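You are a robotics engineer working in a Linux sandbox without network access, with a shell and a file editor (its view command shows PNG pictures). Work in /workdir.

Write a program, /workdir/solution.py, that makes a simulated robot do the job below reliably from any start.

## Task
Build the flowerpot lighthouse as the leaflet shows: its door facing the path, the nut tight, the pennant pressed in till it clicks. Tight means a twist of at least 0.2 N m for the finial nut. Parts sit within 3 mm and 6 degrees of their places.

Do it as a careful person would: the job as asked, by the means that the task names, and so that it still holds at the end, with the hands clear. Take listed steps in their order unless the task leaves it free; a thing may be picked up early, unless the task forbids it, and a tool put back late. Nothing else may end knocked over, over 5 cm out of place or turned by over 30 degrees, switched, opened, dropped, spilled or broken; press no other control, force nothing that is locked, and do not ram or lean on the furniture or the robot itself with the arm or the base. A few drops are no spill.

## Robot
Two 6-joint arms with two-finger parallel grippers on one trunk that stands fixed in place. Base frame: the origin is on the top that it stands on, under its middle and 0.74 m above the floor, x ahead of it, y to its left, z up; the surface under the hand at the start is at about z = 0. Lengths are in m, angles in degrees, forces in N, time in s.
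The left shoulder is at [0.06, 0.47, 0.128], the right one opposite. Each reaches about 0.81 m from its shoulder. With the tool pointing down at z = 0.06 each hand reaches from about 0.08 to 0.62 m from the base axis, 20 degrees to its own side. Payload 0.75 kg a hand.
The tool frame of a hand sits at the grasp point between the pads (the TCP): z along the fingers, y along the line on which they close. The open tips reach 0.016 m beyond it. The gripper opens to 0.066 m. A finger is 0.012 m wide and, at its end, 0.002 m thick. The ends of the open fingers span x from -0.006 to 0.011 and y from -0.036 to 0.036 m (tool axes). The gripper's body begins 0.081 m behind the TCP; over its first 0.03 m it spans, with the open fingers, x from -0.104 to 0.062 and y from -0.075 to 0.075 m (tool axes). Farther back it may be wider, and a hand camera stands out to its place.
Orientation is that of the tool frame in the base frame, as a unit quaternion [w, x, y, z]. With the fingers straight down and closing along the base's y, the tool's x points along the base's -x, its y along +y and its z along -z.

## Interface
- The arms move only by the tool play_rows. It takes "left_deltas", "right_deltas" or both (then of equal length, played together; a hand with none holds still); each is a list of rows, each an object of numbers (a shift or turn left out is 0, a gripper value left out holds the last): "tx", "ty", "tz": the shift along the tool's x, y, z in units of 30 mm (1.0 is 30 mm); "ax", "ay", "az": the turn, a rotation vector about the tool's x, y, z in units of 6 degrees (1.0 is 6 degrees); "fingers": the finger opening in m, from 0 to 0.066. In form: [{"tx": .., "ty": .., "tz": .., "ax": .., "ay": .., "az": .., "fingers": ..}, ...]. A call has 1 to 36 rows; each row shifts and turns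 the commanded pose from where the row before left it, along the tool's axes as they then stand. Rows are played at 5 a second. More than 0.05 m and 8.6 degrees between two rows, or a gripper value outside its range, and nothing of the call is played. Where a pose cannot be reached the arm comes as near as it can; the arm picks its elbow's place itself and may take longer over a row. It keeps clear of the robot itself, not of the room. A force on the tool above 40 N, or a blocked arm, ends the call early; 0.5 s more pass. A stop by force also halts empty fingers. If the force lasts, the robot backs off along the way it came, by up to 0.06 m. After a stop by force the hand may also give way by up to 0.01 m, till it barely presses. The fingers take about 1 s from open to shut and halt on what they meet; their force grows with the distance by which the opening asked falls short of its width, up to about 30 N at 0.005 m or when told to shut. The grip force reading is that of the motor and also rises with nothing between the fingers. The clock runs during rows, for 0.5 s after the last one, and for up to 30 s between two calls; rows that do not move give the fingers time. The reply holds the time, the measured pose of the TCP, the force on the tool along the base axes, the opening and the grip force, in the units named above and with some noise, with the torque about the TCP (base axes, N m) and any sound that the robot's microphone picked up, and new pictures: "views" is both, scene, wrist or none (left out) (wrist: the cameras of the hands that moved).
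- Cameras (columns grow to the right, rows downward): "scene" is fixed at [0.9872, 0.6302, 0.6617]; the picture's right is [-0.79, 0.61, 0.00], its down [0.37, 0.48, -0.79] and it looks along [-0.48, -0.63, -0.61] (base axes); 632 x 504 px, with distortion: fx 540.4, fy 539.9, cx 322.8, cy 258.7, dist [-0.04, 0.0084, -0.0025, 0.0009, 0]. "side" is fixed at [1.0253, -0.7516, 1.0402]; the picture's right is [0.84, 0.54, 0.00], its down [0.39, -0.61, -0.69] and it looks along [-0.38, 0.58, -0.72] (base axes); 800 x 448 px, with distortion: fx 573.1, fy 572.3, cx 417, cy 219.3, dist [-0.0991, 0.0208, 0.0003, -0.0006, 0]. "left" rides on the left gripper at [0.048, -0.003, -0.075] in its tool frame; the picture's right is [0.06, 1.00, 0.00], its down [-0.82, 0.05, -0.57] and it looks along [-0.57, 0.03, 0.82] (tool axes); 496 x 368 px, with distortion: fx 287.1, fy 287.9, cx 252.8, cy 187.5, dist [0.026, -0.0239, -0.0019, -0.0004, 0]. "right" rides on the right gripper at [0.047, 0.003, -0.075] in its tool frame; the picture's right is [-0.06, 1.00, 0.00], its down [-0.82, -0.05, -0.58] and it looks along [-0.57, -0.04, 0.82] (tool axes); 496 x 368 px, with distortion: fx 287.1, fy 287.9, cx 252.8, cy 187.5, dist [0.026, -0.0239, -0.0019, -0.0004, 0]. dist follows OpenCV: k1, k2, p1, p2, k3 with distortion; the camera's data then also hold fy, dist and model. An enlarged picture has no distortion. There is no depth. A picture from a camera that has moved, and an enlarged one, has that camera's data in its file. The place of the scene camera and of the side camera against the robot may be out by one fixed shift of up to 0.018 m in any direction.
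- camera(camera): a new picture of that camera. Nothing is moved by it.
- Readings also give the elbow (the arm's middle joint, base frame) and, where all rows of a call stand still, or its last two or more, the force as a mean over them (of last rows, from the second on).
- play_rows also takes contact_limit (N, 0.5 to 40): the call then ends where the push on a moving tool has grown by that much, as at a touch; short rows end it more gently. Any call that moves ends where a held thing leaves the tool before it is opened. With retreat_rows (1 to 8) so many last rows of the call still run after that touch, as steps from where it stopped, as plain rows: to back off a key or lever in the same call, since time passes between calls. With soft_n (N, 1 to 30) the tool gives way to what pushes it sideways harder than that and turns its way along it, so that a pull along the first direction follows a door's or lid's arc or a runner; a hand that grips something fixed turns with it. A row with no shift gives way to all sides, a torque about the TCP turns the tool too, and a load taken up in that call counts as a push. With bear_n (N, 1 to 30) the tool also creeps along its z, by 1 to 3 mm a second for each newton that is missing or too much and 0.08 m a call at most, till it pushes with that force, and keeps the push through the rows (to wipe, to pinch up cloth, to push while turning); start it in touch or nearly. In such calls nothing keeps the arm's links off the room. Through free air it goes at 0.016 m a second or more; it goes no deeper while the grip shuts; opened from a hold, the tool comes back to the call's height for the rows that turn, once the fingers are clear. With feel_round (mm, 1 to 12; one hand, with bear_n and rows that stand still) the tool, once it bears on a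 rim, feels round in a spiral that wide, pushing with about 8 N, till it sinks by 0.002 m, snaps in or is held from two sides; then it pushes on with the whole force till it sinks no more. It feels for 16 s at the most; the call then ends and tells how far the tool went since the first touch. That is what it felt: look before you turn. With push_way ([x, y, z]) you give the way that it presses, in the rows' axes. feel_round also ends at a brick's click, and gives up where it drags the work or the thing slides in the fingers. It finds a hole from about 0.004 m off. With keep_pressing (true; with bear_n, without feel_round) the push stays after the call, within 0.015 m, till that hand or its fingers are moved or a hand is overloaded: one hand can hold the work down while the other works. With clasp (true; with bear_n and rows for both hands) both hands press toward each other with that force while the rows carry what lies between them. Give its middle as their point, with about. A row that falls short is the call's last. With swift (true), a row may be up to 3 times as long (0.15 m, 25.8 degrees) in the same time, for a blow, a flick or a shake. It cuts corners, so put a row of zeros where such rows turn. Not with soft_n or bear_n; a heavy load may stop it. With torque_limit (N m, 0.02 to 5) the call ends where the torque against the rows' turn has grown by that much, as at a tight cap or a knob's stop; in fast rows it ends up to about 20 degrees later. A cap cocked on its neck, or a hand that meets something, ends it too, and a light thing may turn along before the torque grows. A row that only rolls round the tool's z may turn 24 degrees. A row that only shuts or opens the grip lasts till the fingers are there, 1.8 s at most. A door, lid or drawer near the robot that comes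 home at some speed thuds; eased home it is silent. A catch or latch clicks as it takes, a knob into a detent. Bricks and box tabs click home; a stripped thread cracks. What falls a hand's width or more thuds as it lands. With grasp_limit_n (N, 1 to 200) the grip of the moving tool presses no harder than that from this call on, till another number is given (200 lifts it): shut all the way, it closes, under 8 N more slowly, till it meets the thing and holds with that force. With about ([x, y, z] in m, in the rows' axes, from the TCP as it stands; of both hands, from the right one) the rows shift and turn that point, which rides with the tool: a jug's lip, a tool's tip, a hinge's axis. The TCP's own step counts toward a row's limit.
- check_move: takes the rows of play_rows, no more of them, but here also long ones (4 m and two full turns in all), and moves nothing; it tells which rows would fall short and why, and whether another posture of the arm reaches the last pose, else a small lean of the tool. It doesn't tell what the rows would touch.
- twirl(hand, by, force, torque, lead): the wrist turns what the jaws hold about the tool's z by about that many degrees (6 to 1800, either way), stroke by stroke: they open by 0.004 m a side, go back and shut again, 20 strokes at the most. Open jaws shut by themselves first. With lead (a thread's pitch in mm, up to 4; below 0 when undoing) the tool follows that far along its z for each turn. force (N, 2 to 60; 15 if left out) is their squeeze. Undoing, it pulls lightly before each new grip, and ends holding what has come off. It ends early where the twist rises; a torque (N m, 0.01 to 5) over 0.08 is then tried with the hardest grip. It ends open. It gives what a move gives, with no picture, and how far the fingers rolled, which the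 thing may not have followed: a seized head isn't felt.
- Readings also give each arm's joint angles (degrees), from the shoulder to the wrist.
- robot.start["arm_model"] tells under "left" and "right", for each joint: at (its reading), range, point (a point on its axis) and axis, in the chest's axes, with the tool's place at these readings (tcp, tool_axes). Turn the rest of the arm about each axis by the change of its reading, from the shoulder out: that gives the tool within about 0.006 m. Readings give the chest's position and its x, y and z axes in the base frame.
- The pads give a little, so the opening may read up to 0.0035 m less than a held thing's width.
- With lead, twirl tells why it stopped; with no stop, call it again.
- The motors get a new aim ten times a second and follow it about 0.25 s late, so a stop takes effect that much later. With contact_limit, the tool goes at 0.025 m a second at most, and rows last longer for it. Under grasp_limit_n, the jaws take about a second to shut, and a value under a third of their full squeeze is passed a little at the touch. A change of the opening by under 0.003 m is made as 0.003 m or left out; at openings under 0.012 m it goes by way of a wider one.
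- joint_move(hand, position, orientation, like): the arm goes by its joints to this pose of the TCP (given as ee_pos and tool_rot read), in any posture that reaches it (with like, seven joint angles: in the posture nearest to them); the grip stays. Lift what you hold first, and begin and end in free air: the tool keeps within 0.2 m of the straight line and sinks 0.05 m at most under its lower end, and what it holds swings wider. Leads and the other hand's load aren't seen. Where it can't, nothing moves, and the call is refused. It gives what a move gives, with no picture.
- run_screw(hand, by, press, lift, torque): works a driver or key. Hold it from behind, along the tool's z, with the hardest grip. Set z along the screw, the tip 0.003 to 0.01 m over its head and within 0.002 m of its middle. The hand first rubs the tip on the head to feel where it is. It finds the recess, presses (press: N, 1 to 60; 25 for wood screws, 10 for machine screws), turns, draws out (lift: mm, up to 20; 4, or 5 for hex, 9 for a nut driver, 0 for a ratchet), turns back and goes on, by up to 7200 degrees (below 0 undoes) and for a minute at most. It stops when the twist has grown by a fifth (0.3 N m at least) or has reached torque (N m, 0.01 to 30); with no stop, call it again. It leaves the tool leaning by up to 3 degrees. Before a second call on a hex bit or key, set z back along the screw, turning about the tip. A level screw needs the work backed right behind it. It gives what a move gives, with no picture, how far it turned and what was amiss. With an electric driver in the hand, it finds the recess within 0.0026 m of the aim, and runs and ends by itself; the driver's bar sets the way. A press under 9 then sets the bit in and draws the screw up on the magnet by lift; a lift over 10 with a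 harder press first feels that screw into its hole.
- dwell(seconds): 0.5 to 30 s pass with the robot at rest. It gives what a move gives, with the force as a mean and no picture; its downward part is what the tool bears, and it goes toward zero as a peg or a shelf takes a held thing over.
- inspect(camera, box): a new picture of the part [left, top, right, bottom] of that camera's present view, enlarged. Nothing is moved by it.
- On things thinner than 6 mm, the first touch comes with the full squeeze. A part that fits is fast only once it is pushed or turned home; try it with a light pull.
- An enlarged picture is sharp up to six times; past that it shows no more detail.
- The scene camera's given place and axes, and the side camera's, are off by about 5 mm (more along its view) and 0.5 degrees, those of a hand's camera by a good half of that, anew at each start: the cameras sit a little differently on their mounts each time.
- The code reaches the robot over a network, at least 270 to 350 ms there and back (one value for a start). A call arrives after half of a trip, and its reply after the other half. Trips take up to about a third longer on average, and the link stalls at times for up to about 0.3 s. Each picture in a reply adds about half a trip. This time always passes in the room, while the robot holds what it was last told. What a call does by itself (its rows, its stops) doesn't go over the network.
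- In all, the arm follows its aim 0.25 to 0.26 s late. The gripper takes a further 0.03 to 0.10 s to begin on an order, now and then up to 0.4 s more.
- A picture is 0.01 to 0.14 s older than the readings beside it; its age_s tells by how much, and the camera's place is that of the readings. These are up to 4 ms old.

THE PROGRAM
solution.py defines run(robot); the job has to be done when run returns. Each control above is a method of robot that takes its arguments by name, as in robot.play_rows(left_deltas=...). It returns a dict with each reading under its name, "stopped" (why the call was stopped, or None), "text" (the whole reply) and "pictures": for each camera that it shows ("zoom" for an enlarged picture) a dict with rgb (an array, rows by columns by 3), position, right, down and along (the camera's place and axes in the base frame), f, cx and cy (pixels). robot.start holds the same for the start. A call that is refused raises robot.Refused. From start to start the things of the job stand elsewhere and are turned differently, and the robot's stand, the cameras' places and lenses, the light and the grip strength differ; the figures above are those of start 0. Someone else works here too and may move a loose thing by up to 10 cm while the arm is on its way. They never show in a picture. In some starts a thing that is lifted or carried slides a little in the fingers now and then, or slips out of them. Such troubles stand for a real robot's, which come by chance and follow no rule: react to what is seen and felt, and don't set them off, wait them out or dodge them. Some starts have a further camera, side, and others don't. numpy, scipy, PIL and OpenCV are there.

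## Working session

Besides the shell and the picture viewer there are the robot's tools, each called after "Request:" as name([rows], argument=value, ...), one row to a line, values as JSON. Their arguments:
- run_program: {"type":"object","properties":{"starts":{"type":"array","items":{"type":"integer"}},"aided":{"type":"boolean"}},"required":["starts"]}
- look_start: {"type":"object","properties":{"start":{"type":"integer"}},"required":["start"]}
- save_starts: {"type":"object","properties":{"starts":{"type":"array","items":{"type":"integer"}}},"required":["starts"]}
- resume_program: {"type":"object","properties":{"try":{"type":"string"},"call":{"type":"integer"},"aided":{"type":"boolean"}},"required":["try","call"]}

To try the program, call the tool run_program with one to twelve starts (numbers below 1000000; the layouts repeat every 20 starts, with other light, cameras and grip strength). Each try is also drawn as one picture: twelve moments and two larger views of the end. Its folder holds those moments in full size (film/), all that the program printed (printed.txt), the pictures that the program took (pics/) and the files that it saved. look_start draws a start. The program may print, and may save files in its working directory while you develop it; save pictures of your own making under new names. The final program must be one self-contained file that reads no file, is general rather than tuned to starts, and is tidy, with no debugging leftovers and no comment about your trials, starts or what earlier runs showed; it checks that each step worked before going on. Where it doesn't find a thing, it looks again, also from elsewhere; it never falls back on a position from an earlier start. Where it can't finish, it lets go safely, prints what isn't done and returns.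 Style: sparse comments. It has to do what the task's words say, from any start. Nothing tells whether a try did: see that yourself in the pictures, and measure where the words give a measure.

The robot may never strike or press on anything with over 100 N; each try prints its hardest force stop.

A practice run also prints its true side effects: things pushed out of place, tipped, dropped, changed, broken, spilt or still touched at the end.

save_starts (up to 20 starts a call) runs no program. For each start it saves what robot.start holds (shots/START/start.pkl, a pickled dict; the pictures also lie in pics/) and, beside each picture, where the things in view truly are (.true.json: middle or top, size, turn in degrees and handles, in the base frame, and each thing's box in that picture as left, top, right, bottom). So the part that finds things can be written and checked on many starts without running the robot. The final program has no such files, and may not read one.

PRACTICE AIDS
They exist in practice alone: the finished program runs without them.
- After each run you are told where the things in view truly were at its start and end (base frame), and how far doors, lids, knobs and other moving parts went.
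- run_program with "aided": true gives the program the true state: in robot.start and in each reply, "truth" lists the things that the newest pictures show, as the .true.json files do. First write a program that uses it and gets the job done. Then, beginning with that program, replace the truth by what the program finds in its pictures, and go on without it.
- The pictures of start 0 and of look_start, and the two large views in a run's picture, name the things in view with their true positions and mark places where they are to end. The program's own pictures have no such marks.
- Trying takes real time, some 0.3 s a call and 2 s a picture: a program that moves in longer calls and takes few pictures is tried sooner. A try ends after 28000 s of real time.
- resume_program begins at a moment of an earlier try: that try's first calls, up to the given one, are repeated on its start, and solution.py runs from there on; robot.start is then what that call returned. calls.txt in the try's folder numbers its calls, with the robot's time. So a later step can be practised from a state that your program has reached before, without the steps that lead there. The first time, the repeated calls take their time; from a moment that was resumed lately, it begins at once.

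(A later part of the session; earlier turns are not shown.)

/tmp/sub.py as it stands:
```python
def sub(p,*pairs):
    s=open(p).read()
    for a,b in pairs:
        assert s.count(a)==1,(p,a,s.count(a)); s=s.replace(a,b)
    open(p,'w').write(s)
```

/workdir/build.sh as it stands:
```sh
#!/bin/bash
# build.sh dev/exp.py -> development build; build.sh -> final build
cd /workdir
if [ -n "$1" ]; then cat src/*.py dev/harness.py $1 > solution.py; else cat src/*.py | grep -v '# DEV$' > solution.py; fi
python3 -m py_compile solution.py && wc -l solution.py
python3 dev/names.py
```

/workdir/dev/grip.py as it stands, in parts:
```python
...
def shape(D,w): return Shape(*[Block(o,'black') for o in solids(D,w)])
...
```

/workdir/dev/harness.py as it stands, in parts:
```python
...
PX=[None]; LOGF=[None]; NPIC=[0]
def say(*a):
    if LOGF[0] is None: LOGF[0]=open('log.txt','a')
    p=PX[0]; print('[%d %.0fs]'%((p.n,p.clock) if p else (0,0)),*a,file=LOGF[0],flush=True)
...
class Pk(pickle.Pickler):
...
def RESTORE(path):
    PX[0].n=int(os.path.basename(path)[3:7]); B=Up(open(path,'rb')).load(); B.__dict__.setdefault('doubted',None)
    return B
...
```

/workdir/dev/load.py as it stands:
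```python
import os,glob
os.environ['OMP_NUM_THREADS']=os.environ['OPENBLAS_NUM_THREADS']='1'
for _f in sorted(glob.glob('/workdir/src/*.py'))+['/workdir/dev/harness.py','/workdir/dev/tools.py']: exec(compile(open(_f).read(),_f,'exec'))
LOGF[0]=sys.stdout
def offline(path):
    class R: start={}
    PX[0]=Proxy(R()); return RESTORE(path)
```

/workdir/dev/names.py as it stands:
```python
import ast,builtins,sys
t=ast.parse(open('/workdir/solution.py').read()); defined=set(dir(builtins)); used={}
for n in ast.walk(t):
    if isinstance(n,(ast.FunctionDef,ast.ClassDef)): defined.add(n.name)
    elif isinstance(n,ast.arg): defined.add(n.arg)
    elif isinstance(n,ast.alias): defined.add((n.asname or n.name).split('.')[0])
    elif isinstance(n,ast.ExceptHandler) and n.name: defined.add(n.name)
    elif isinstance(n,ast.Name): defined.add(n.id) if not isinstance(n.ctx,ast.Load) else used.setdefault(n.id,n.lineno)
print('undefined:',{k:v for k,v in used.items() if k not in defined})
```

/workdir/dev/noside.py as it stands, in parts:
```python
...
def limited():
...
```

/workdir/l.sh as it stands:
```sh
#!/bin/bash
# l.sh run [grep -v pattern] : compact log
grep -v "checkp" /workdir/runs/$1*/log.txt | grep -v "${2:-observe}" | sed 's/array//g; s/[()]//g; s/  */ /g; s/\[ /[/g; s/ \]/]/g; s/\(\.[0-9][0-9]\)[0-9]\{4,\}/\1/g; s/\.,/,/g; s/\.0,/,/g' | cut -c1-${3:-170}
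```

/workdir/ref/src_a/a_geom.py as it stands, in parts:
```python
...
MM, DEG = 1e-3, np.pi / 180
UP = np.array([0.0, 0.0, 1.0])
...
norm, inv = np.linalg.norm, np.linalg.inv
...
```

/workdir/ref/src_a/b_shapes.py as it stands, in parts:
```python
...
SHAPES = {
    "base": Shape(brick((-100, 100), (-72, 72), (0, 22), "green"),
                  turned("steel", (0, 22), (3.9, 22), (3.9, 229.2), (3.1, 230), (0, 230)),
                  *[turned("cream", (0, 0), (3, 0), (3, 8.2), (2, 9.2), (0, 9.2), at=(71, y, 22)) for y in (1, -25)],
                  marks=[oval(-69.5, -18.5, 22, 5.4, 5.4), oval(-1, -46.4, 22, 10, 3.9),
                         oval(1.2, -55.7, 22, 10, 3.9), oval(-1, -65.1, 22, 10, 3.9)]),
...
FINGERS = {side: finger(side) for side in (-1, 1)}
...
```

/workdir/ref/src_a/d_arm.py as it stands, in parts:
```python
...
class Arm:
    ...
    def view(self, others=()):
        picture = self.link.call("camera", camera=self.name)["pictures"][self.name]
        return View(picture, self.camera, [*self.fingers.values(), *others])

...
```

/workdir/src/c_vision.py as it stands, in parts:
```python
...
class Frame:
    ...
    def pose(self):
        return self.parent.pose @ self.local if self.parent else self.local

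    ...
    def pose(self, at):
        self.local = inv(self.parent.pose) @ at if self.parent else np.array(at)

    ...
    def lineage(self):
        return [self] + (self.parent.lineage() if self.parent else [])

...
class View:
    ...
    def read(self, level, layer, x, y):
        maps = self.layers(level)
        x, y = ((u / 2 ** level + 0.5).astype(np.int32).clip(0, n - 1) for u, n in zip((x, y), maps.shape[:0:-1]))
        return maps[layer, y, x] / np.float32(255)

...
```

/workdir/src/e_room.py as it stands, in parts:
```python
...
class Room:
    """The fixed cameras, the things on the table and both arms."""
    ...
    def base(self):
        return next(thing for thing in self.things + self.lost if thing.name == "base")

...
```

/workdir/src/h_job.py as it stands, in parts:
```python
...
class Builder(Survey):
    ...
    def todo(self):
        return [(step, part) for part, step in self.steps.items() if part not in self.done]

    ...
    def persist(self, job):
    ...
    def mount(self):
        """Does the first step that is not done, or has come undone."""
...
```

View /tmp/m.png

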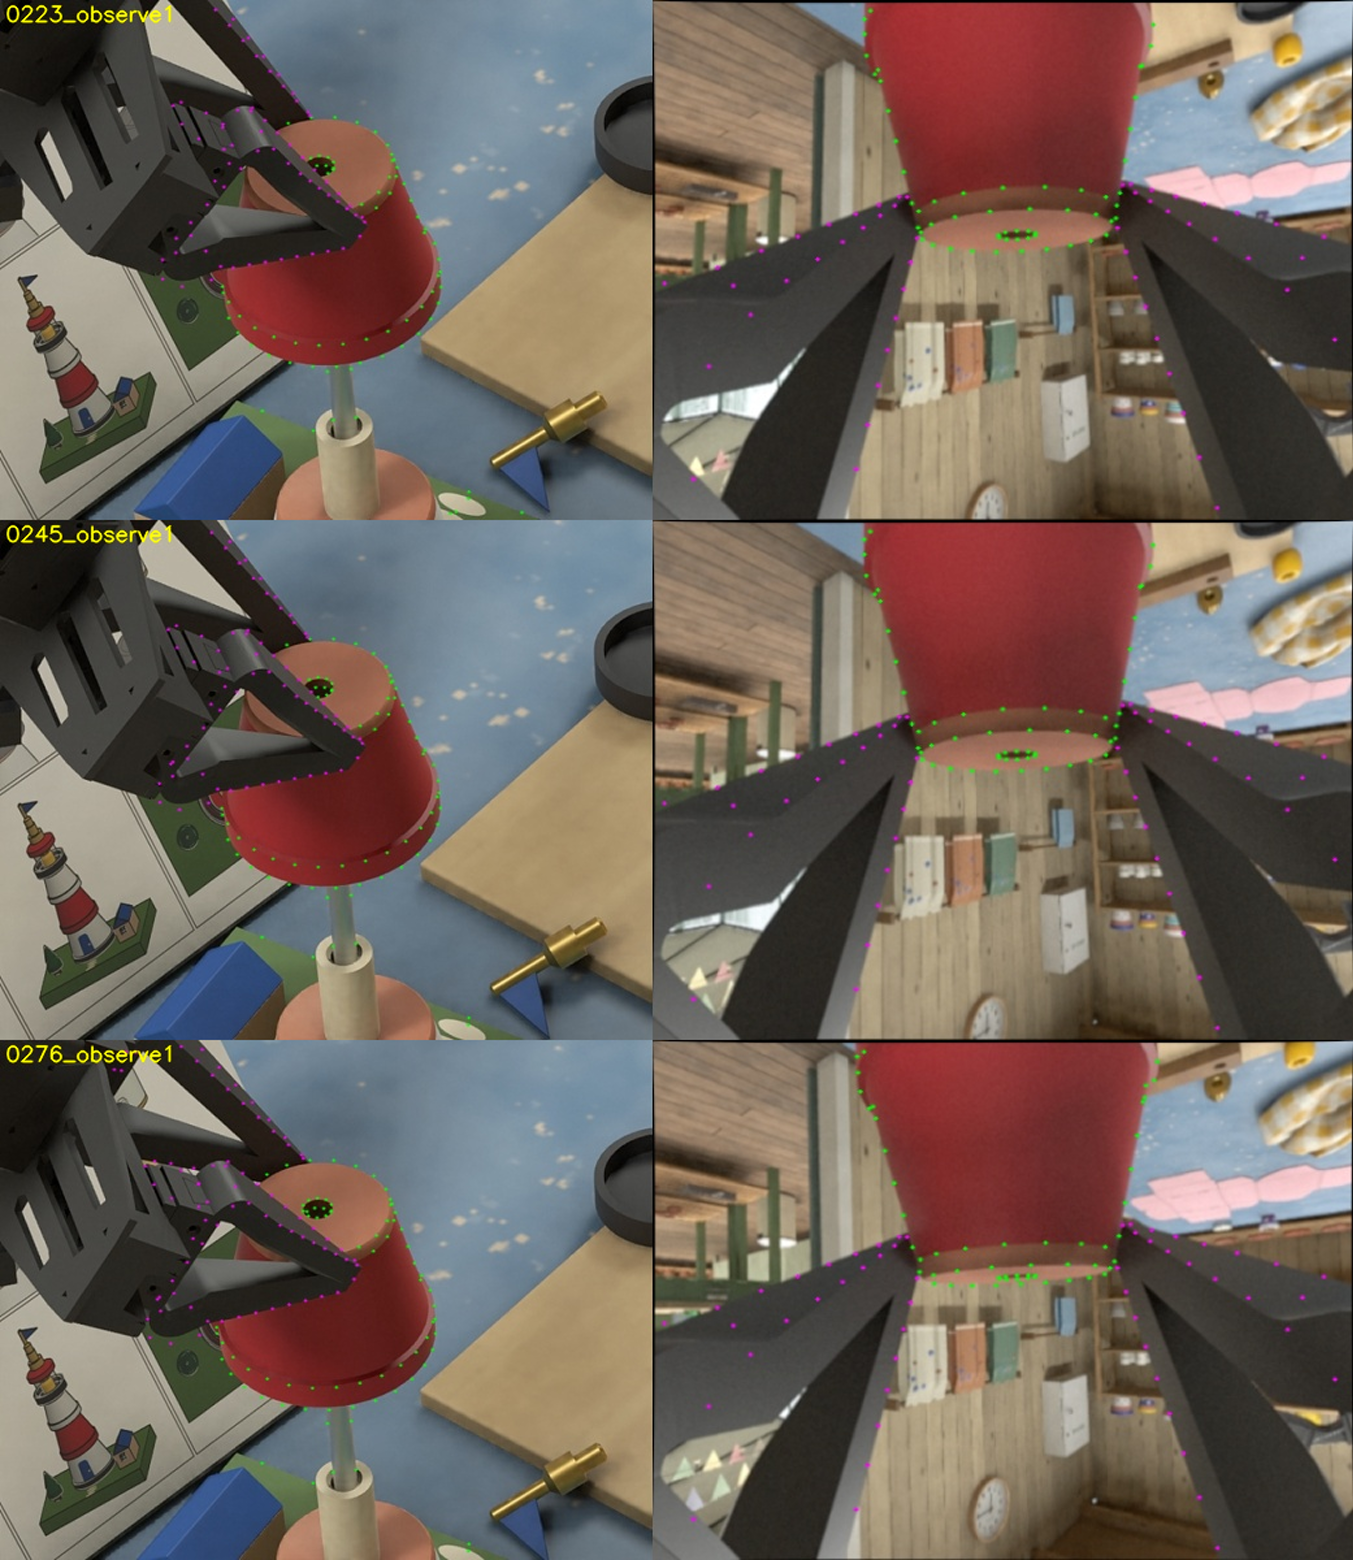

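```bash
cd /workdir; sed -n 1,260p src/c_vision.py
```

```text
# ---------------------------------------------------------------- fitting shapes to pictures

PAINTS = {  # log brightness, red against blue, green against both; then their spreads
    "table": (5.1, -0.24, 0.02, 0.28, 0.16, 0.04), "wood": (5.1, 0.39, 0.11, 0.26, 0.11, 0.045),
    "green": (4.7, 0.19, 0.65, 0.3, 0.11, 0.08), "pine": (4.05, 0, 0.68, 0.3, 0.18, 0.17),
    "clay": (5.05, 0.62, -0.15, 0.25, 0.14, 0.07), "white": (5.1, 0.07, 0.02, 0.35, 0.11, 0.04),
    "red": (4.45, 1.02, -1, 0.38, 0.24, 0.25), "cream": (5.05, 0.3, 0.12, 0.38, 0.17, 0.045),
    "black": (4.0, 0.06, 0, 0.5, 0.16, 0.05), "yellow": (4.55, 1.4, 0.8, 0.41, 0.5, 0.35),
    "birch": (4.8, 0.29, 0.01, 0.36, 0.18, 0.05), "blue": (4.65, -0.82, -0.14, 0.28, 0.25, 0.07),
    "brass": (4.75, 0.8, 0.35, 0.48, 0.36, 0.16), "brown": (4.65, 0.53, 0.01, 0.35, 0.14, 0.05),
}
LAYER = {paint: 8 + k for k, paint in enumerate(PAINTS)}


@functools.cache
def likeness():
    """For every colour, at six bits a channel, how likely each paint is."""
    r, g, b = np.log(np.indices((64, 64, 64), np.float32).reshape(3, -1) * 4 + 11.5)
    tone = np.c_[(r + g + b) / 3, r - b, 2 * g - r - b]
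    odds = np.array([(1 + np.sum(((tone - p[:3]) / p[3:]) ** 2, 1) / 8) ** -5.5 / np.prod(p[3:]) ** 0.5
                     for p in np.float32(list(PAINTS.values()))])
    return (255 * np.sqrt(odds / (odds.max(0) + 0.02))).astype(np.uint8)


class Frame:
    """The pose of a camera, of a hand or, with a shape, of a thing; it rides along with its parent."""

    def __init__(self, at, shape=None, name="", parent=None):
        self.shape, self.name, self.parent = shape, name, parent
        self.pose = at

    @property
    def pose(self):
        return self.parent.pose @ self.local if self.parent else self.local

    @pose.setter
    def pose(self, at):
        self.local = inv(self.parent.pose) @ at if self.parent else np.array(at)

    @property
    def middle(self):
        return carry(self.pose, self.shape.middle) if self.shape else self.pose[:3, 3]

    def ride(self, parent):
        at, self.parent = self.pose, parent
        self.pose = at

    def lineage(self):
        return [self] + (self.parent.lineage() if self.parent else [])

    def distance(self, points):
        at = self.pose
        return self.shape.distance((points - at[:3, 3]) @ at[:3, :3])


def covariance(sigma, axes=np.eye(3), lever=np.zeros(3)):
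    """The covariance of a frame's nudge, from standard deviations along some axes at a point away from its origin."""
    T = np.block([[axes, np.cross(lever, axes.T).T], [np.zeros((3, 3)), axes]]) * sigma
    return T @ T.T


def camera_pose(picture):
    axes = np.c_[picture["right"], picture["down"], picture["along"]]
    return pose(Rotation.from_matrix(axes).as_matrix(), picture["position"])


class View:
    """An undistorted picture, its camera's frame and the things that are known to stand in the way."""

    def __init__(self, picture, camera, screens=()):
        self.camera, self.screens = camera, list(screens)
        self.f = np.array([picture["f"], picture.get("fy", picture["f"])])
        self.c = np.array([picture["cx"], picture["cy"]])
        self.rgb = np.ascontiguousarray(picture["rgb"])
        if picture.get("dist") is not None:
            K = np.array([[self.f[0], 0, self.c[0]], [0, self.f[1], self.c[1]], [0, 0, 1]])
            self.rgb = cv2.undistort(self.rgb, K, np.array(picture["dist"], float))
        self.size = np.array(self.rgb.shape[1::-1])
        self.cache = {}

    def frozen(self):
        """This view, no longer tied to the arms."""
        self.screens = [Frame(screen.pose, screen.shape) for screen in self.screens]
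        self.camera = Frame(self.camera.pose) if self.camera.parent else self.camera
        return self

    @property
    def eye(self):
        return self.camera.pose[:3, 3]

    def local(self, points):
        return (points - self.eye) @ self.camera.pose[:3, :3]

    def project(self, points):
        p = self.local(points)
        return p[..., :2] / np.maximum(p[..., 2:], 1e-3) * self.f + self.c

    def shows(self, points, margin=3):
        u = self.project(points)
        return ((u > margin) & (u < self.size - 1 - margin)).all(-1) & (self.local(points)[..., 2] > 0.02)

    def pixel(self, point):
        """The width of a pixel at that point."""
        return max(self.local(point)[2], 0.04) / self.f[0]

    def tone(self):
        """Log brightness and two colour differences, so that an edge counts alike in light and shade."""
        if "tone" not in self.cache:
            rgb = cv2.GaussianBlur(self.rgb.astype(np.float32), (0, 0), 0.8)
            rgb += 0.25 * rgb.mean() + 5
            mix = np.array([[0.3, 0.45, 0.25], [0.8, -0.8, 0], [0.35, 0.35, -0.7]], np.float32)
            self.cache["tone"] = cv2.transform(np.log(rgb, out=rgb), mix)
        return self.cache["tone"]

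    def layers(self, level):
        """Edge strength in eight directions and the likeness to each paint, shrunk by 2 ** level."""
        if level not in self.cache:
            if level == 0:
                maps = np.empty((8 + len(PAINTS), *self.size[::-1]), np.uint8)
                for top in range(0, self.size[1], 128):
                    band, skip = slice(max(top - 3, 0), top + 131), min(top, 3)
                    maps[:, top:top + 128] = self.band_layers(band)[:, skip:skip + 128]
            else:
                maps = np.array([cv2.pyrDown(cv2.dilate(m, np.ones((3, 3))) if k < 8 else m)
                                 for k, m in enumerate(self.layers(level - 1))])
            self.cache[level] = maps
        return self.cache[level]

    def band_layers(self, band):
        gx, gy = (cv2.Sobel(self.tone()[band], cv2.CV_32F, *d, scale=1 / 8) for d in ((1, 0), (0, 1)))
        xx, xy, yy = (cv2.transform(a * b, np.ones((1, 3))) for a, b in ((gx, gx), (gx, gy), (gy, gy)))
        power = xx + yy + 1e-9
        strength = 255 * power / (power + self.faint() ** 2)
        c2, s2 = (xx - yy) / power, 2 * xy / power
        edges = [(strength * np.maximum(c2 * float(np.cos(a)) + s2 * float(np.sin(a)), 0)).astype(np.uint8)
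                 for a in np.arange(8) * np.pi / 4]
        colour = (cv2.GaussianBlur(self.rgb[band], (0, 0), 0.8) >> 2) @ np.array([4096, 64, 1], np.int32)
        return np.array(edges + [table[colour] for table in likeness()])

    def read(self, level, layer, x, y):
        maps = self.layers(level)
        x, y = ((u / 2 ** level + 0.5).astype(np.int32).clip(0, n - 1) for u, n in zip((x, y), maps.shape[:0:-1]))
        return maps[layer, y, x] / np.float32(255)

    def nearby(self, level, layer, points, radius):
        """The most that a layer shows round each point."""
        width = 2 * int(radius / self.pixel(points.mean(0)) / 2 ** level + 0.5) + 1
        most = cv2.dilate(self.layers(level)[layer], np.ones((width, width)))
        x, y = (self.project(points) / 2 ** level + 0.5).astype(int).clip(0, np.array(most.shape[::-1]) - 1).T
        return most[y, x] / 255

    def faint(self):
        """The step in tone per pixel that just stands out from the grain."""
        if "faint" not in self.cache:
            grain = np.median(norm(np.diff(self.tone()[::4], axis=1), axis=2))
            self.cache["faint"] = float(0.012 + 2.5 * grain)
        return self.cache["faint"]

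    def unhidden(self, points, things, own=None):
        keep = self.shows(points)
        for thing in list(things) + self.screens:
            k = np.flatnonzero(keep)
            ray, to = unit(points[k] - self.eye), thing.middle - self.eye
            k = k[to @ to - (ray @ to) ** 2 < thing.shape.size ** 2]
            if len(k):
                back = inv(thing.pose)
                depth = 0.3 * MM if thing is own else -0.2 * MM
                keep[k] = ~thing.shape.hides(carry(back, points[k]), carry(back, self.eye), depth)
        return keep

    def outline(self, thing, others=(), count=260):
        """Points on the visible edges of a thing, and the edges' normals in the picture."""
        if not self.shows(thing.middle, -thing.shape.size / self.pixel(thing.middle)):
            return np.zeros((0, 3)), np.zeros((0, 2))
        pitch = max(3 * self.pixel(thing.middle), thing.shape.size * 16 / count)
        points, tangents = thing.shape.outline(carry(inv(thing.pose), self.eye), pitch)
        points, tangents = carry(thing.pose, points), tangents @ thing.pose[:3, :3].T
        keep = self.unhidden(points, [thing] + [o for o in others if o is not thing], thing)
        keep &= np.abs(np.sum(tangents * unit(points - self.eye), 1)) < 0.97
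        points, tangents = points[keep], tangents[keep]
        along = unit(self.project(points + tangents * 1e-4) - self.project(points))
        return points, along[:, ::-1] * [1, -1]

    def painted(self, thing, others=(), count=60):
        """Points on the visible faces of a thing, and the layers of their paints."""
        points, normals, paints = thing.shape.skin(thing.shape.size / 8)
        points, normals = carry(thing.pose, points), normals @ thing.pose[:3, :3].T
        facing = np.sum(normals * unit(self.eye - points), 1) * np.isin(paints, list(PAINTS))
        k = np.flatnonzero(facing > np.arange(len(points)) * 0.618 % 1 * max(facing.clip(0).sum() / count, 1))
        k = k[self.unhidden(points[k], [thing] + [o for o in others if o is not thing], thing)]
        return points[k], np.array([LAYER[paint] for paint in paints[k]], int)

    def cues(self, thing, others=(), count=120):
        """Points of a thing, and the layers that should be bright where they fall."""
        (edges, normals), (faces, paints) = self.outline(thing, others, count), self.painted(thing, others, count / 3)
        ways = np.round(np.arctan2(normals[:, 1], normals[:, 0]) * 8 / np.pi).astype(int) % 8
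        return np.vstack([edges, faces]), np.r_[ways, paints]

    def find_edges(self, points, normals, reach):
        """For each point the offset in pixels of the likeliest edge along its normal, and how clear that is."""
        steps = np.arange(-np.ceil(reach) - 2, np.ceil(reach) + 3)
        line = self.project(points)[:, None] + normals[:, None] * steps[:, None]
        across = normals[:, None, ::-1] * [1.3, -1.3]
        tone = sum(cv2.remap(self.tone(), (line + k * across).astype(np.float32), None, cv2.INTER_LINEAR,
                             borderMode=cv2.BORDER_REPLICATE) for k in (-1, 0, 1)) / 3
        slope = norm(tone[:, 2:] - tone[:, :-2], axis=2) / 2
        before, mid, after, steps = slope[:, :-2], slope[:, 1:-1], slope[:, 2:], steps[2:-2]
        clear = mid ** 2 / (mid ** 2 + self.faint() ** 2) * ((mid >= before) & (mid > after))
        best = np.arange(len(points)), np.argmax(clear * mid ** 0.25 * np.exp(-(steps / reach) ** 2), 1)
        fine = (after - before)[best] / (2 * (2 * mid - before - after)[best].clip(1e-6))
        return steps[best[1]] + fine.clip(-0.5, 0.5), clear[best]

    def pull(self, points, normals):
        """How fast each point moves along its normal in the picture as it moves in space."""
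        p = self.local(points)
        n = normals * self.f / p[:, 2:]
        return np.c_[n, -np.sum(n * p[:, :2], 1) / p[:, 2]] @ self.camera.pose[:3, :3].T


def sway(frame, thing, view):
    """1 where moving the frame moves the thing in the view, -1 where it moves the camera, else 0."""
    return (frame in thing.lineage()) - (frame in view.camera.lineage())


def fit(things, views, free, others=(), reaches=(6, 4, 3, 2), means=None):
    """Moves the free frames (frame: spread or covariance of its prior) till the things lie on the views' edges."""
    slot = {frame: slice(6 * k, 6 * k + 6) for k, frame in enumerate(free)}
    means = {frame: frame.local for frame in free} | (means or {})
    prior = block_diag(*[inv(s if s.ndim == 2 else covariance(s)) for s in free.values()])
    for reach in reaches:
        rows, offsets, weights = [np.zeros((0, len(prior)))], [[]], [[]]
        for view, thing in itertools.product(views, things):
            signs = {f: sway(f, thing, view) for f in free}
            if not any(signs.values()):
                continue
            points, normals = view.outline(thing, [*things, *others])
            if len(points) < 6:
                continue
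            offset, clear = view.find_edges(points, normals, reach)
            pull, row = view.pull(points, normals), np.zeros((len(points), len(prior)))
            if norm(ray := thing.middle - view.eye) > max(10 * thing.shape.size, 0.5):
                pull -= np.outer(pull @ unit(ray), unit(ray))  # the size of a far thing says little of its distance
            for frame, sign in signs.items():
                if sign:
                    row[:, slot[frame]] = sign * np.c_[pull, np.cross(points - frame.pose[:3, 3], pull)]
            noise = 0.5 + (0.15 * MM / view.pixel(thing.middle)) ** 2
            rows.append(row)
            offsets.append(offset)
            weights.append(clear / noise / (1 + len(points) / 60))
        J, offset, weight = np.vstack(rows), np.concatenate(offsets), np.concatenate(weights)
        home = np.concatenate([gap(f.pose, f.parent.pose @ means[f] if f.parent else means[f]) for f in free])
        step = np.zeros(len(prior))
        for scale in reach * np.array([1, 0.6, 0.4, 0.3]) + 0.3:
            w = weight / (1 + ((offset - J @ step) / scale) ** 2) ** 2
            H = J.T @ (J * w[:, None]) + prior
            step = np.linalg.solve(H, J.T @ (w * offset) + prior @ home)
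        for frame in sorted(free, key=lambda f: -len(f.lineage())):
            frame.pose = nudged(frame.pose, step[slot[frame]])
```

```bash
cd /workdir; cat dev/noside.py dev/full.py dev/rec.py dev/replay.py dev/e14.py; sed -n 260,275p src/c_vision.py; sed -n 203,206p runs/050_start5005/calls.txt | cut -c1-150; cat /tmp/new.txt /tmp/old.txt
```

```text
LIMIT=dict(picks=5,troubles=5)
def limited():
    picks=collections.Counter(); pick,recover=Builder.pick,Builder.recover
    def p(s,part,plan):
        picks[part]+=1
        if picks[part]>LIMIT['picks']: raise RuntimeError('dev limit: picks')
        pick(s,part,plan)
    def r(s):
        picks['t']+=1
        if picks['t']>LIMIT['troubles']: raise RuntimeError('dev limit: troubles')
        recover(s)
    Builder.pick,Builder.recover=p,r
def dev_main(robot): limited(); real_run(robot)

def dev_main(robot):
    robot.start=dict(robot.start); robot.start['pictures']={k:v for k,v in robot.start['pictures'].items() if k!='side'}
    limited(); real_run(robot)
def dev_main(robot): limited(); real_run(robot)
import pickle,time
np.set_printoptions(precision=2,suppress=True,linewidth=200)
NAMES={'lighthouse base':'base','large tower pot':'large','medium tower pot':'medium','small tower pot':'small','wooden spacer':'spacer','gallery saucer':'saucer','lamp bead':'bead','lantern tube':'tube','lantern roof':'roof','toy hut':'hut','toy tree':'tree','finial nut':'nut','blue pennant':'pennant','ware board':'board'}
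exec(open('/workdir/dev/load.py').read())
from PIL import Image
def replay(run,ck):
    """Restores a checkpoint and serves the run's later pictures in order."""
    B=offline(glob.glob(f'/workdir/runs/{run}/ck_{ck:04d}*')[0]); calls=[l.split()[-1] for l in open(f'/workdir/runs/{run}/calls.txt') if l[0].isdigit()]
    pics=sorted([f for f in glob.glob(f'/workdir/runs/{run}/pics/*.png') if not os.path.basename(f).startswith('000')],key=lambda f:int(os.path.basename(f).split('_')[0]))
    n=sum(c in('inspect','camera') for c in calls[:ck]); it=iter(pics[n:])
    def pic(**k):
        f=next(it); d=json.load(open(f[:-3]+'json')); d['rgb']=np.array(Image.open(f).convert('RGB')); return {'pictures':{f.split('_')[-1][:-4]:d},'text':''}
    PX[0].r.inspect=PX[0].r.camera=pic; PX[0].r.Refused=RuntimeError
    os.makedirs('/tmp/rep',exist_ok=True); os.chdir('/tmp/rep'); return B
def picture(run,call):
    calls=[l.split()[-1] for l in open(f'/workdir/runs/{run}/calls.txt') if l[0].isdigit()]
    pics=sorted([f for f in glob.glob(f'/workdir/runs/{run}/pics/*.png') if not os.path.basename(f).startswith('000')],key=lambda f:int(os.path.basename(f).split('_')[0]))
    f=pics[sum(c in('inspect','camera') for c in calls[:call])-1]; d=json.load(open(f[:-3]+'json')); d['rgb']=np.array(Image.open(f).convert('RGB')); return d
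LIMIT=dict(picks=6,troubles=8)
def limited():
    picks=collections.Counter(); pick,recover=Builder.pick,Builder.recover
    def p(s,part,plan):
        picks[part]+=1
        if picks[part]>LIMIT['picks']: raise RuntimeError('dev limit: picks')
        pick(s,part,plan)
    def r(s):
        picks['t']+=1
        if picks['t']>LIMIT['troubles']: raise RuntimeError('dev limit: troubles')
        recover(s)
    Builder.pick,Builder.recover=p,r

def dev_main(robot):
    B=RESTORE('/workdir/runs/042_start1002/ck_0362_small.pkl')
    for name in DISCS:
        p=B.named(name)[0]; seat=seat_place(B.things,p,B.base.pose,B.steps[p]); starts=places(B.things,p)
        plans=[pl for st in stations(B.arms,B.things,p,seat,[(1,0,-0.6),(1,0,-0.3)]) if (pl:=plan_carry(B.arms,starts,st,30))]
        say('flip plans',len(plans)); plan=min(plans,key=lambda x:x.cost+5*x.end.at[2,2]); arm=plan.arm
        try:
            B.pick(p,plan); arm.slide(shifted(arm.hand.pose,UP*0.05)); B.set_down(arm,plan.end.at,plan.grasp.at(plan.end.at,plan.end_turn)); B.let_go(arm)
        except Trouble as t: say('T',t)
        B.recover(); B.find(p); say('FLIPPED',TRUE(name))
    CHECK(B,'flipped'); limited()
    while B.todo[0][0].name!='nut': B.persist(B.mount,*B.todo[0])
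            frame.pose = nudged(frame.pose, step[slot[frame]])
    doubt = inv(H)
    return {frame: doubt[s, s] for frame, s in slot.items()}


def match(things, views, others=()):
    """The share of some things' visible edges that the views bear out, and how many points of them were in view."""
    hits = [np.zeros(0)]
    for thing, view in itertools.product(things, views):
        points, normals = view.outline(thing, others)
        if len(points):
            offset, clear = view.find_edges(points, normals, 3)
            hits.append(clear * np.exp(-(offset / (1.2 + 0.25 * MM / view.pixel(thing.middle))) ** 2))
    hits = np.concatenate(hits)
    return hits.sum() / (len(hits) + 10), len(hits)

203 469.8 s camera
204 471.4 s inspect
205 472.2 s inspect
206 480.2 s play_rows
```

```bash
cd /workdir; python3 - <<'E'
exec(open('/workdir/dev/load.py').read())
print({k:round(v.size,3) for k,v in SHAPES.items()}, {k:(round(v.size,3),v.middle/MM) for k,v in FINGERS.items()})
B=offline('runs/050_start5005/ck_0203_spacer.pkl')
print(B.cameras['scene'].pose[:3,3].round(2).tolist(), norm(B.cameras['scene'].pose[:3,3]-B.base.middle-UP*.14))
E
cat /tmp/new.txt /tmp/old.txt
```

```text
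{'base': 0.169, 'large': 0.065, 'medium': 0.056, 'small': 0.048, 'spacer': 0.023, 'saucer': 0.042, 'bead': 0.02, 'tube': 0.032, 'roof': 0.036, 'tree': 0.036, 'nut': 0.022, 'pennant': 0.031, 'hut': 0.035, 'board': 0.184, 'leaflet': 0.265, 'rack': 0.064} {-1: (0.057, array([  1.9 , -13.25, -31.5 ])), 1: (0.057, array([  1.9 ,  13.25, -31.5 ]))}
[1.12, -0.68, 1.1] 1.279038698190143
```

```bash
cd /workdir; cat > /tmp/e.py <<'E'
exec(open('/workdir/dev/sub.py').read())
sub('/workdir/src/c_vision.py',
('''            if norm(ray := thing.middle - view.eye) > max(10 * thing.shape.size, 0.5):
''','''            ray = next((f.pose[:3, 3] for f in thing.lineage() if f.name == "hand"), thing.middle) - view.eye
            if norm(ray) > max(10 * thing.shape.size, 0.5):
'''))
E
python3 /tmp/e.py; cat > dev/e16.py <<'E'
def dev_main(robot):
    B=RESTORE('/workdir/runs/050_start5005/ck_0203_spacer.pkl'); limited()
    while B.todo[0][0].name!='bead': B.persist(B.mount)
E
head -12 dev/noside.py | cat - dev/e16.py > /tmp/x.py; mv /tmp/x.py dev/e16.py; ./build.sh dev/e16.py
```

```text
2492 solution.py
undefined: {}
```

Request:
resume_program(try="050_start5005", call=203)

```text
start 5005: the program ran to its end; ended at 1013 s after 239 calls; force stops 0; side effects: light middle broken; picture: runs/051_start5005/film.png
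truly, at the start (base frame, m): lighthouse base middle [0.51, 0.0, 0.116], turned 90.0 degrees; large tower pot middle [0.459, -0.175, 0.04], turned 113.0 degrees; medium tower pot middle [0.473, -0.376, 0.036], turned -50.0 degrees; small tower pot middle [0.644, -0.289, 0.031], turned -107.0 degrees; wooden spacer middle [0.619, -0.391, 0.028], turned 176.0 degrees; wooden spacer middle [0.558, -0.38, 0.028], turned 9.0 degrees; gallery saucer middle [0.372, 0.292, 0.016], turned -106.0 degrees; lamp bead middle [0.365, 0.379, 0.02], turned 104.0 degrees; lantern tube middle [0.541, 0.206, 0.025], turned 30.0 degrees; lantern roof middle [0.653, 0.27, 0.014], turned 55.0 degrees; toy hut middle [0.607, 0.36, 0.029], turned 37.0 degrees; toy tree middle [0.518, 0.326, 0.04], turned -48.0 degrees; finial nut middle [0.435, 0.419, 0.012], turned 173.0 degrees; blue pennant middle [0.453, 0.142, 0.01], turned 6.0 degrees; leaflet middle [0.215, -0.042, 0.133], turned 85.0 degrees; ware board middle [0.5, 0.27, 0.012], turned 90.0 degrees
truly, at the end (base frame, m): lighthouse base middle [0.447, 0.017, 0.116], turned -171.0 degrees; large tower pot middle [0.447, 0.017, 0.055], turned -172.0 degrees; medium tower pot middle [13.079, -5.686, -60.748], turned 52.0 degrees; small tower pot middle [0.644, -0.289, 0.031], turned -107.0 degrees; wooden spacer middle [0.447, 0.017, 0.105], turned -64.0 degrees; wooden spacer middle [0.558, -0.38, 0.028], turned 9.0 degrees; gallery saucer middle [0.372, 0.292, 0.016], turned -106.0 degrees; lamp bead middle [0.365, 0.379, 0.02], turned 104.0 degrees; lantern tube middle [0.541, 0.206, 0.025], turned 30.0 degrees; lantern roof middle [0.653, 0.27, 0.014], turned 55.0 degrees; toy hut middle [0.375, 0.018, 0.044], turned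 9.0 degrees; toy tree middle [0.513, 0.045, 0.043], turned 152.0 degrees; finial nut middle [0.435, 0.419, 0.012], turned 173.0 degrees; blue pennant middle [0.443, 0.133, 0.009], turned -26.0 degrees; tea towel middle [0.317, 0.554, 0.018], its own corners [[0.324, 0.54, 0.001], [0.37, 0.646, 0.005], [0.362, 0.639, 0.014], [0.209, 0.478, 0.001]], 30% lying open; ware board middle [0.496, -0.279, 0.005], turned 85.0 degrees
the medium does not go in
the right arm stopped: stopped in row 18 (right hand): the held thing left the tool; the commanded pose is now the measured one
the medium is nowhere to be seen
the medium is nowhere to be seen
the medium is nowhere to be seen
the medium is nowhere to be seen
Traceback (most recent call last):
  File "solution.py", line 2454, in run
    try: dev_main(PX[0])
         ~~~~~~~~^^^^^^^
  File "solution.py", line 2492, in dev_main
    while B.todo[0][0].name!='bead': B.persist(B.mount)
                                     ~~~~~~~~~^^^^^^^^^
  File "solution.py", line 1954, in persist
    self.recover()
    ~~~~~~~~~~~~^^
  File "solution.py", line 2487, in r
    if picks['t']>LIMIT['troubles']: raise RuntimeError('dev limit: troubles')
                                     ^^^^^^^^^^^^^^^^^^^^^^^^^^^^^^^^^^^^^^^^^
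RuntimeError: dev limit: troubles

cpu 166.56161769899998
```

```bash
cd /workdir; ./l.sh 051_start5005 'search\|fingers\|learn' 130 | head -75; cat /tmp/new.txt; echo; cat /tmp/old.txt
```

```text
[205 470s] PLAN medium right 0.8 lean 47 0 46.0 260 230 [451.3 9.1 75.]
[209 481s] observe1 right {'medium': 0.84} moved [0.4 -0.7 0.3 0.4 0.1 -0.3]
[211 487s] at grasp [-0.4 0.2 -0.7 -0.2 0. -0.] [1. 0.7 0.2]
[212 489s] shut 52.5 49.0 [0.7 0.2 0.4] 13.7
[217 503s] observe1 right {'medium': 0.76, 'base': 0.72} moved [0.7 -0.9 2.1 -0. 0.2 0.1]
[217 503s] seen [2. 0.4 67.7] 0.70 [-1.4 -1.7 -1.9]
[220 508s] observe1 right {'medium': 0.71, 'base': 0.85} moved [1.9 -1.5 1.8 -0.2 0.2 0.3]
[220 508s] seen [-1.5 1.5 4.4] 0.37 [-0.1 -0.9 -1.7]
[226 517s] observe1 right {'medium': 0.69, 'base': 0.85} moved [0.9 -1.2 1.3 -0.2 0.1 0.1]
[226 517s] seen [-0.7 1.1 5.8] 0.44 [0.9 1. -1.9]
[235 531s] observe1 right {'medium': 0.69, 'base': 0.84} moved [0.8 -0.7 1.1 0. 0.2 0.]
[235 531s] seen [3.1 -2.9 6.3] 0.62 [-0.6 0.5 -2.]
[244 546s] observe1 right {'medium': 0.66, 'base': 0.84} moved [0.5 -0.7 0.7 -0.2 0.1 0.]
[244 546s] seen [-3.2 5.2 2.6] 0.56 [1.3 -0.9 -2.2]
[253 561s] observe1 right {'medium': 0.67, 'base': 0.85} moved [0.6 -0.8 0.5 0. 0. 0.]
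[253 561s] seen [-2.4 3.8 7.] 0.66 [3.4 -0.3 2.1]
[262 577s] observe1 right {'medium': 0.64, 'base': 0.85} moved [0.6 -0.2 1.3 -0.1 0.1 0.1]
[262 577s] seen [0.3 -1. 8.5] 0.94 [-1.3 0.7 3.6]
[271 593s] observe1 right {'medium': 0.59, 'base': 0.85} moved [1.2 -1.9 1.8 -0.2 0.2 0.1]
[271 593s] seen [-1.5 1.4 10.3] 2.36 [0.3 4. 10.]
[281 610s] observe1 right {'medium': 0.59, 'base': 0.85} moved [0.7 -0.8 1.2 0.1 0. 0.]
[281 610s] seen [-1.9 2.3 11.] 1.75 [1. 1.2 11.7]
[291 626s] observe1 right {'medium': 0.59, 'base': 0.86} moved [0.6 -0.6 0.7 -0. -0.1 0.2]
[291 626s] seen [-1.7 2.3 11.7] 1.82 [2.7 -0.8 12.7]
[301 644s] observe1 right {'medium': 0.6, 'base': 0.86} moved [0.4 -0.7 0.8 -0.1 0.2 0.]
[301 644s] seen [0.1 1.4 12.7] 1.60 [4.8 -0.9 13.1]
[311 662s] observe1 right {'medium': 0.6, 'base': 0.86} moved [-0.1 0.1 0.1 -0. 0.7 0.9]
[311 662s] seen [0.8 -1.2 12.9] 2.04 [2.1 -0.8 13.2]
[311 662s] TROUBLE the medium does not go in ['persist', 'mount', 'move', 'insert']
[316 677s] !! ['stopped in row 18 right hand: the held thing left the tool; the commanded pose is now the measured one'] stopped i
[317 678s] !! ['heard: crash'] None
[317 678s] TROUBLE the right arm stopped: stopped in row 18 right hand: the held thing left the tool; the commanded pose is now th
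[326 692s] find medium 0.15 [451. 9.4 116.] 0 was [441.8 -81.2 208.8] []
[327 692s] find medium 0.21 [314.5 29.2 41.5] 59 was [441.8 -81.2 208.8] []
[338 692s] find medium 0.4 [686.8 256.6 32.4] 110 was [441.8 -81.2 208.8] []
[340 711s] find medium 0.32 [683.8 262.9 24.7] 110 was [441.8 -81.2 208.8] []
[342 720s] find medium 0.39 [687.6 226.3 25.5] 113 was [441.8 -81.2 208.8] []
[344 729s] find medium 0.4 [684.6 254.2 26.8] 110 was [441.8 -81.2 208.8] []
[347 742s] find medium 0.35 [685.6 259. 29.3] 110 was [441.8 -81.2 208.8] []
[349 752s] find medium 0.27 [667.8 238.6 26.3] 111 was [441.8 -81.2 208.8] []
[351 760s] find medium 0.3 [684.2 248.3 28.2] 112 was [441.8 -81.2 208.8] []
[352 770s] TROUBLE the medium is nowhere to be seen ['persist', 'mount']
[356 773s] find medium 0.16 [451. 9.4 116.] 0 was [441.8 -81.2 208.8] []
[357 773s] find medium 0.21 [315.6 29.6 42.2] 59 was [441.8 -81.2 208.8] []
[368 773s] find medium 0.39 [685.2 254.4 28.3] 110 was [441.8 -81.2 208.8] []
[370 793s] find medium 0.35 [689.3 218. 33.1] 115 was [441.8 -81.2 208.8] []
[372 802s] find medium 0.39 [685.8 252.7 30.] 110 was [441.8 -81.2 208.8] []
[374 811s] find medium 0.39 [686. 255.8 30.6] 110 was [441.8 -81.2 208.8] []
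[377 824s] find medium 0.34 [683.9 269.1 25.2] 110 was [441.8 -81.2 208.8] []
[379 833s] find medium 0.25 [689. 248.6 38.4] 111 was [441.8 -81.2 208.8] []
[381 842s] find medium 0.27 [683.6 293.2 27.2] 115 was [441.8 -81.2 208.8] []
[382 852s] TROUBLE the medium is nowhere to be seen ['persist', 'mount']
[386 855s] find medium 0.15 [451. 9.4 116.] 0 was [441.8 -81.2 208.8] []
[387 855s] find medium 0.19 [314.1 47.1 38.6] 74 was [441.8 -81.2 208.8] []
[398 855s] find medium 0.4 [684.4 254.9 26.3] 110 was [441.8 -81.2 208.8] []
[400 873s] find medium 0.38 [683.6 229.6 26.3] 112 was [441.8 -81.2 208.8] []
[402 883s] find medium 0.37 [684.5 254. 26.7] 110 was [441.8 -81.2 208.8] []
[404 893s] find medium 0.27 [663.4 243.6 20.] 108 was [441.8 -81.2 208.8] []
[407 908s] find medium 0.35 [682.7 265.5 22.] 110 was [441.8 -81.2 208.8] []
[409 916s] find medium 0.36 [686. 253.3 30.6] 110 was [441.8 -81.2 208.8] []
[411 923s] find medium 0.4 [684.7 255.4 27.] 110 was [441.8 -81.2 208.8] []
[412 931s] TROUBLE the medium is nowhere to be seen ['persist', 'mount']
[416 934s] find medium 0.15 [451. 9.4 116.] 0 was [441.8 -81.2 208.8] []
[417 934s] find medium 0.22 [313.4 31.7 39.7] 58 was [441.8 -81.2 208.8] []
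[428 934s] find medium 0.41 [685.8 253. 29.9] 110 was [441.8 -81.2 208.8] []
[430 953s] find medium 0.39 [687.6 226.4 25.5] 113 was [441.8 -81.2 208.8] []
[432 962s] find medium 0.39 [684.1 259.1 25.7] 110 was [441.8 -81.2 208.8] []
[434 971s] find medium 0.41 [685.9 251.8 30.2] 110 was [441.8 -81.2 208.8] []
[437 986s] find medium 0.26 [667.5 239. 25.7] 111 was [441.8 -81.2 208.8] []
[439 996s] find medium 0.41 [686.3 251. 31.2] 110 was [441.8 -81.2 208.8] []
[441 1004s] find medium 0.32 [683.8 262.7 24.9] 110 was [441.8 -81.2 208.8] []
[442 1013s] TROUBLE the medium is nowhere to be seen ['persist', 'mount']
[442 1013s] Traceback most recent call last:
 File "solution.py", line 2454, in run
 try: dev_mainPX[0]
036_start13 nut 1 [ 0.447 -0.006  0.036] floor 23 near 5 large steps 0 21
hut 0 [(1, 7), (2, 1)]
hut 1 [(3, 5), (2, 5), (4, 1)]
hut 2 [(1, 10), (2, 8)]
large 0 [(1, 14)]
large 1 [(2, 7)]
large 2 [(1, 8)]
medium 0 [(1, 8)]
medium 1 [(2, 11)]
medium 2 [(1, 11)]
nut 0 [(1, 14)]
nut 1 [(2, 12), (0, 1)]
nut 2 [(1, 8)]
pennant 0 [(1, 26), (2, 3)]

036_start13 nut 1 [ 0.447 -0.006  0.036] floor 23 near 5 large steps 0 19
hut 0 [(1, 7), (2, 1)]
hut 1 [(3, 6), (2, 5)]
hut 2 [(1, 10), (2, 8)]
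large 0 [(1, 14)]
large 1 [(2, 7)]
large 2 [(1, 8)]
medium 0 [(1, 8)]
medium 1 [(2, 11)]
medium 2 [(1, 11)]
nut 0 [(1, 14)]
nut 1 [(2, 12), (0, 1)]
nut 2 [(1, 8)]
pennant 0 [(1, 26), (2, 3)]
```

```bash
cd /workdir; cat > dev/e16.py <<'E'
def dev_main(robot):
    B=RESTORE('/workdir/runs/050_start5005/ck_0203_spacer.pkl'); real=Room.observe; N=[0]
    def observe(s,arm,point,loose,radius=0.06):
        N[0]+=1
        if N[0]>5: raise RuntimeError('enough')
        with open('ob_%04d_x.pkl'%PX[0].n,'wb') as f: Pk(f,2).dump((s,arm,point,loose,radius))
        r=real(s,arm,point,loose,radius); say('TRUTH',[(t['name'],t['centre']) for t in PX[0].truth if 'centre' in t]); say('MINE',arm.held and arm.held.middle/MM, s.base.middle/MM)
        return r
    Room.observe=observe
    say([(t.name,(t.middle/MM).round(1).tolist()) for t in B.things])
    B.mount()
E
./build.sh dev/e16.py
```

```text
2488 solution.py
undefined: {}
```

Request:
resume_program(try="050_start5005", call=203, aided=true)

```text
start 5005: the program ran to its end; ended at 552 s after 43 calls; force stops 0; side effects: light middle is still touched; picture: runs/052_start5005/film.png
truly, at the start (base frame, m): lighthouse base middle [0.51, 0.0, 0.116], turned 90.0 degrees; large tower pot middle [0.459, -0.175, 0.04], turned 113.0 degrees; medium tower pot middle [0.473, -0.376, 0.036], turned -50.0 degrees; small tower pot middle [0.644, -0.289, 0.031], turned -107.0 degrees; wooden spacer middle [0.619, -0.391, 0.028], turned 176.0 degrees; wooden spacer middle [0.558, -0.38, 0.028], turned 9.0 degrees; gallery saucer middle [0.372, 0.292, 0.016], turned -106.0 degrees; lamp bead middle [0.365, 0.379, 0.02], turned 104.0 degrees; lantern tube middle [0.541, 0.206, 0.025], turned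 30.0 degrees; lantern roof middle [0.653, 0.27, 0.014], turned 55.0 degrees; toy hut middle [0.607, 0.36, 0.029], turned 37.0 degrees; toy tree middle [0.518, 0.326, 0.04], turned -48.0 degrees; finial nut middle [0.435, 0.419, 0.012], turned 173.0 degrees; blue pennant middle [0.453, 0.142, 0.01], turned 6.0 degrees; leaflet middle [0.215, -0.042, 0.133], turned 85.0 degrees; ware board middle [0.5, 0.27, 0.012], turned 90.0 degrees
truly, at the end (base frame, m): lighthouse base middle [0.447, 0.016, 0.116], turned -171.0 degrees; large tower pot middle [0.447, 0.017, 0.055], turned -172.0 degrees; medium tower pot middle [0.445, 0.02, 0.209], turned 108.0 degrees; small tower pot middle [0.644, -0.289, 0.031], turned -107.0 degrees; wooden spacer middle [0.447, 0.016, 0.105], turned -64.0 degrees; wooden spacer middle [0.558, -0.38, 0.028], turned 9.0 degrees; gallery saucer middle [0.372, 0.292, 0.016], turned -106.0 degrees; lamp bead middle [0.365, 0.379, 0.02], turned 104.0 degrees; lantern tube middle [0.541, 0.206, 0.025], turned 30.0 degrees; lantern roof middle [0.653, 0.27, 0.014], turned 55.0 degrees; toy hut middle [0.375, 0.018, 0.044], turned 8.0 degrees; toy tree middle [0.514, 0.045, 0.043], turned 152.0 degrees; finial nut middle [0.435, 0.419, 0.012], turned 173.0 degrees; blue pennant middle [0.443, 0.133, 0.009], turned -26.0 degrees; tea towel middle [0.317, 0.554, 0.018], its own corners [[0.324, 0.54, 0.001], [0.37, 0.646, 0.005], [0.362, 0.639, 0.014], [0.209, 0.478, 0.001]], 30% lying open; leaflet middle [0.215, -0.042, 0.133], turned 85.0 degrees
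~~~~~~~^^^^^^^^^^^^
  File "solution.py", line 2077, in move
    self.insert(arm, part, plan.grasp.at(seat.at, plan.end_turn))
    ~~~~~~~~~~~^^^^^^^^^^^^^^^^^^^^^^^^^^^^^^^^^^^^^^^^^^^^^^^^^^
  File "solution.py", line 2135, in insert
    look(spread(0.5, 1))
    ~~~~^^^^^^^^^^^^^^^^
  File "solution.py", line 2117, in look
    self.observe(arm, point, {part: sigma, base: ON_TABLE})
    ~~~~~~~~~~~~^^^^^^^^^^^^^^^^^^^^^^^^^^^^^^^^^^^^^^^^^^^
  File "solution.py", line 2482, in observe
    if N[0]>5: raise RuntimeError('enough')
               ^^^^^^^^^^^^^^^^^^^^^^^^^^^^
RuntimeError: enough

cpu 5.25977507
```

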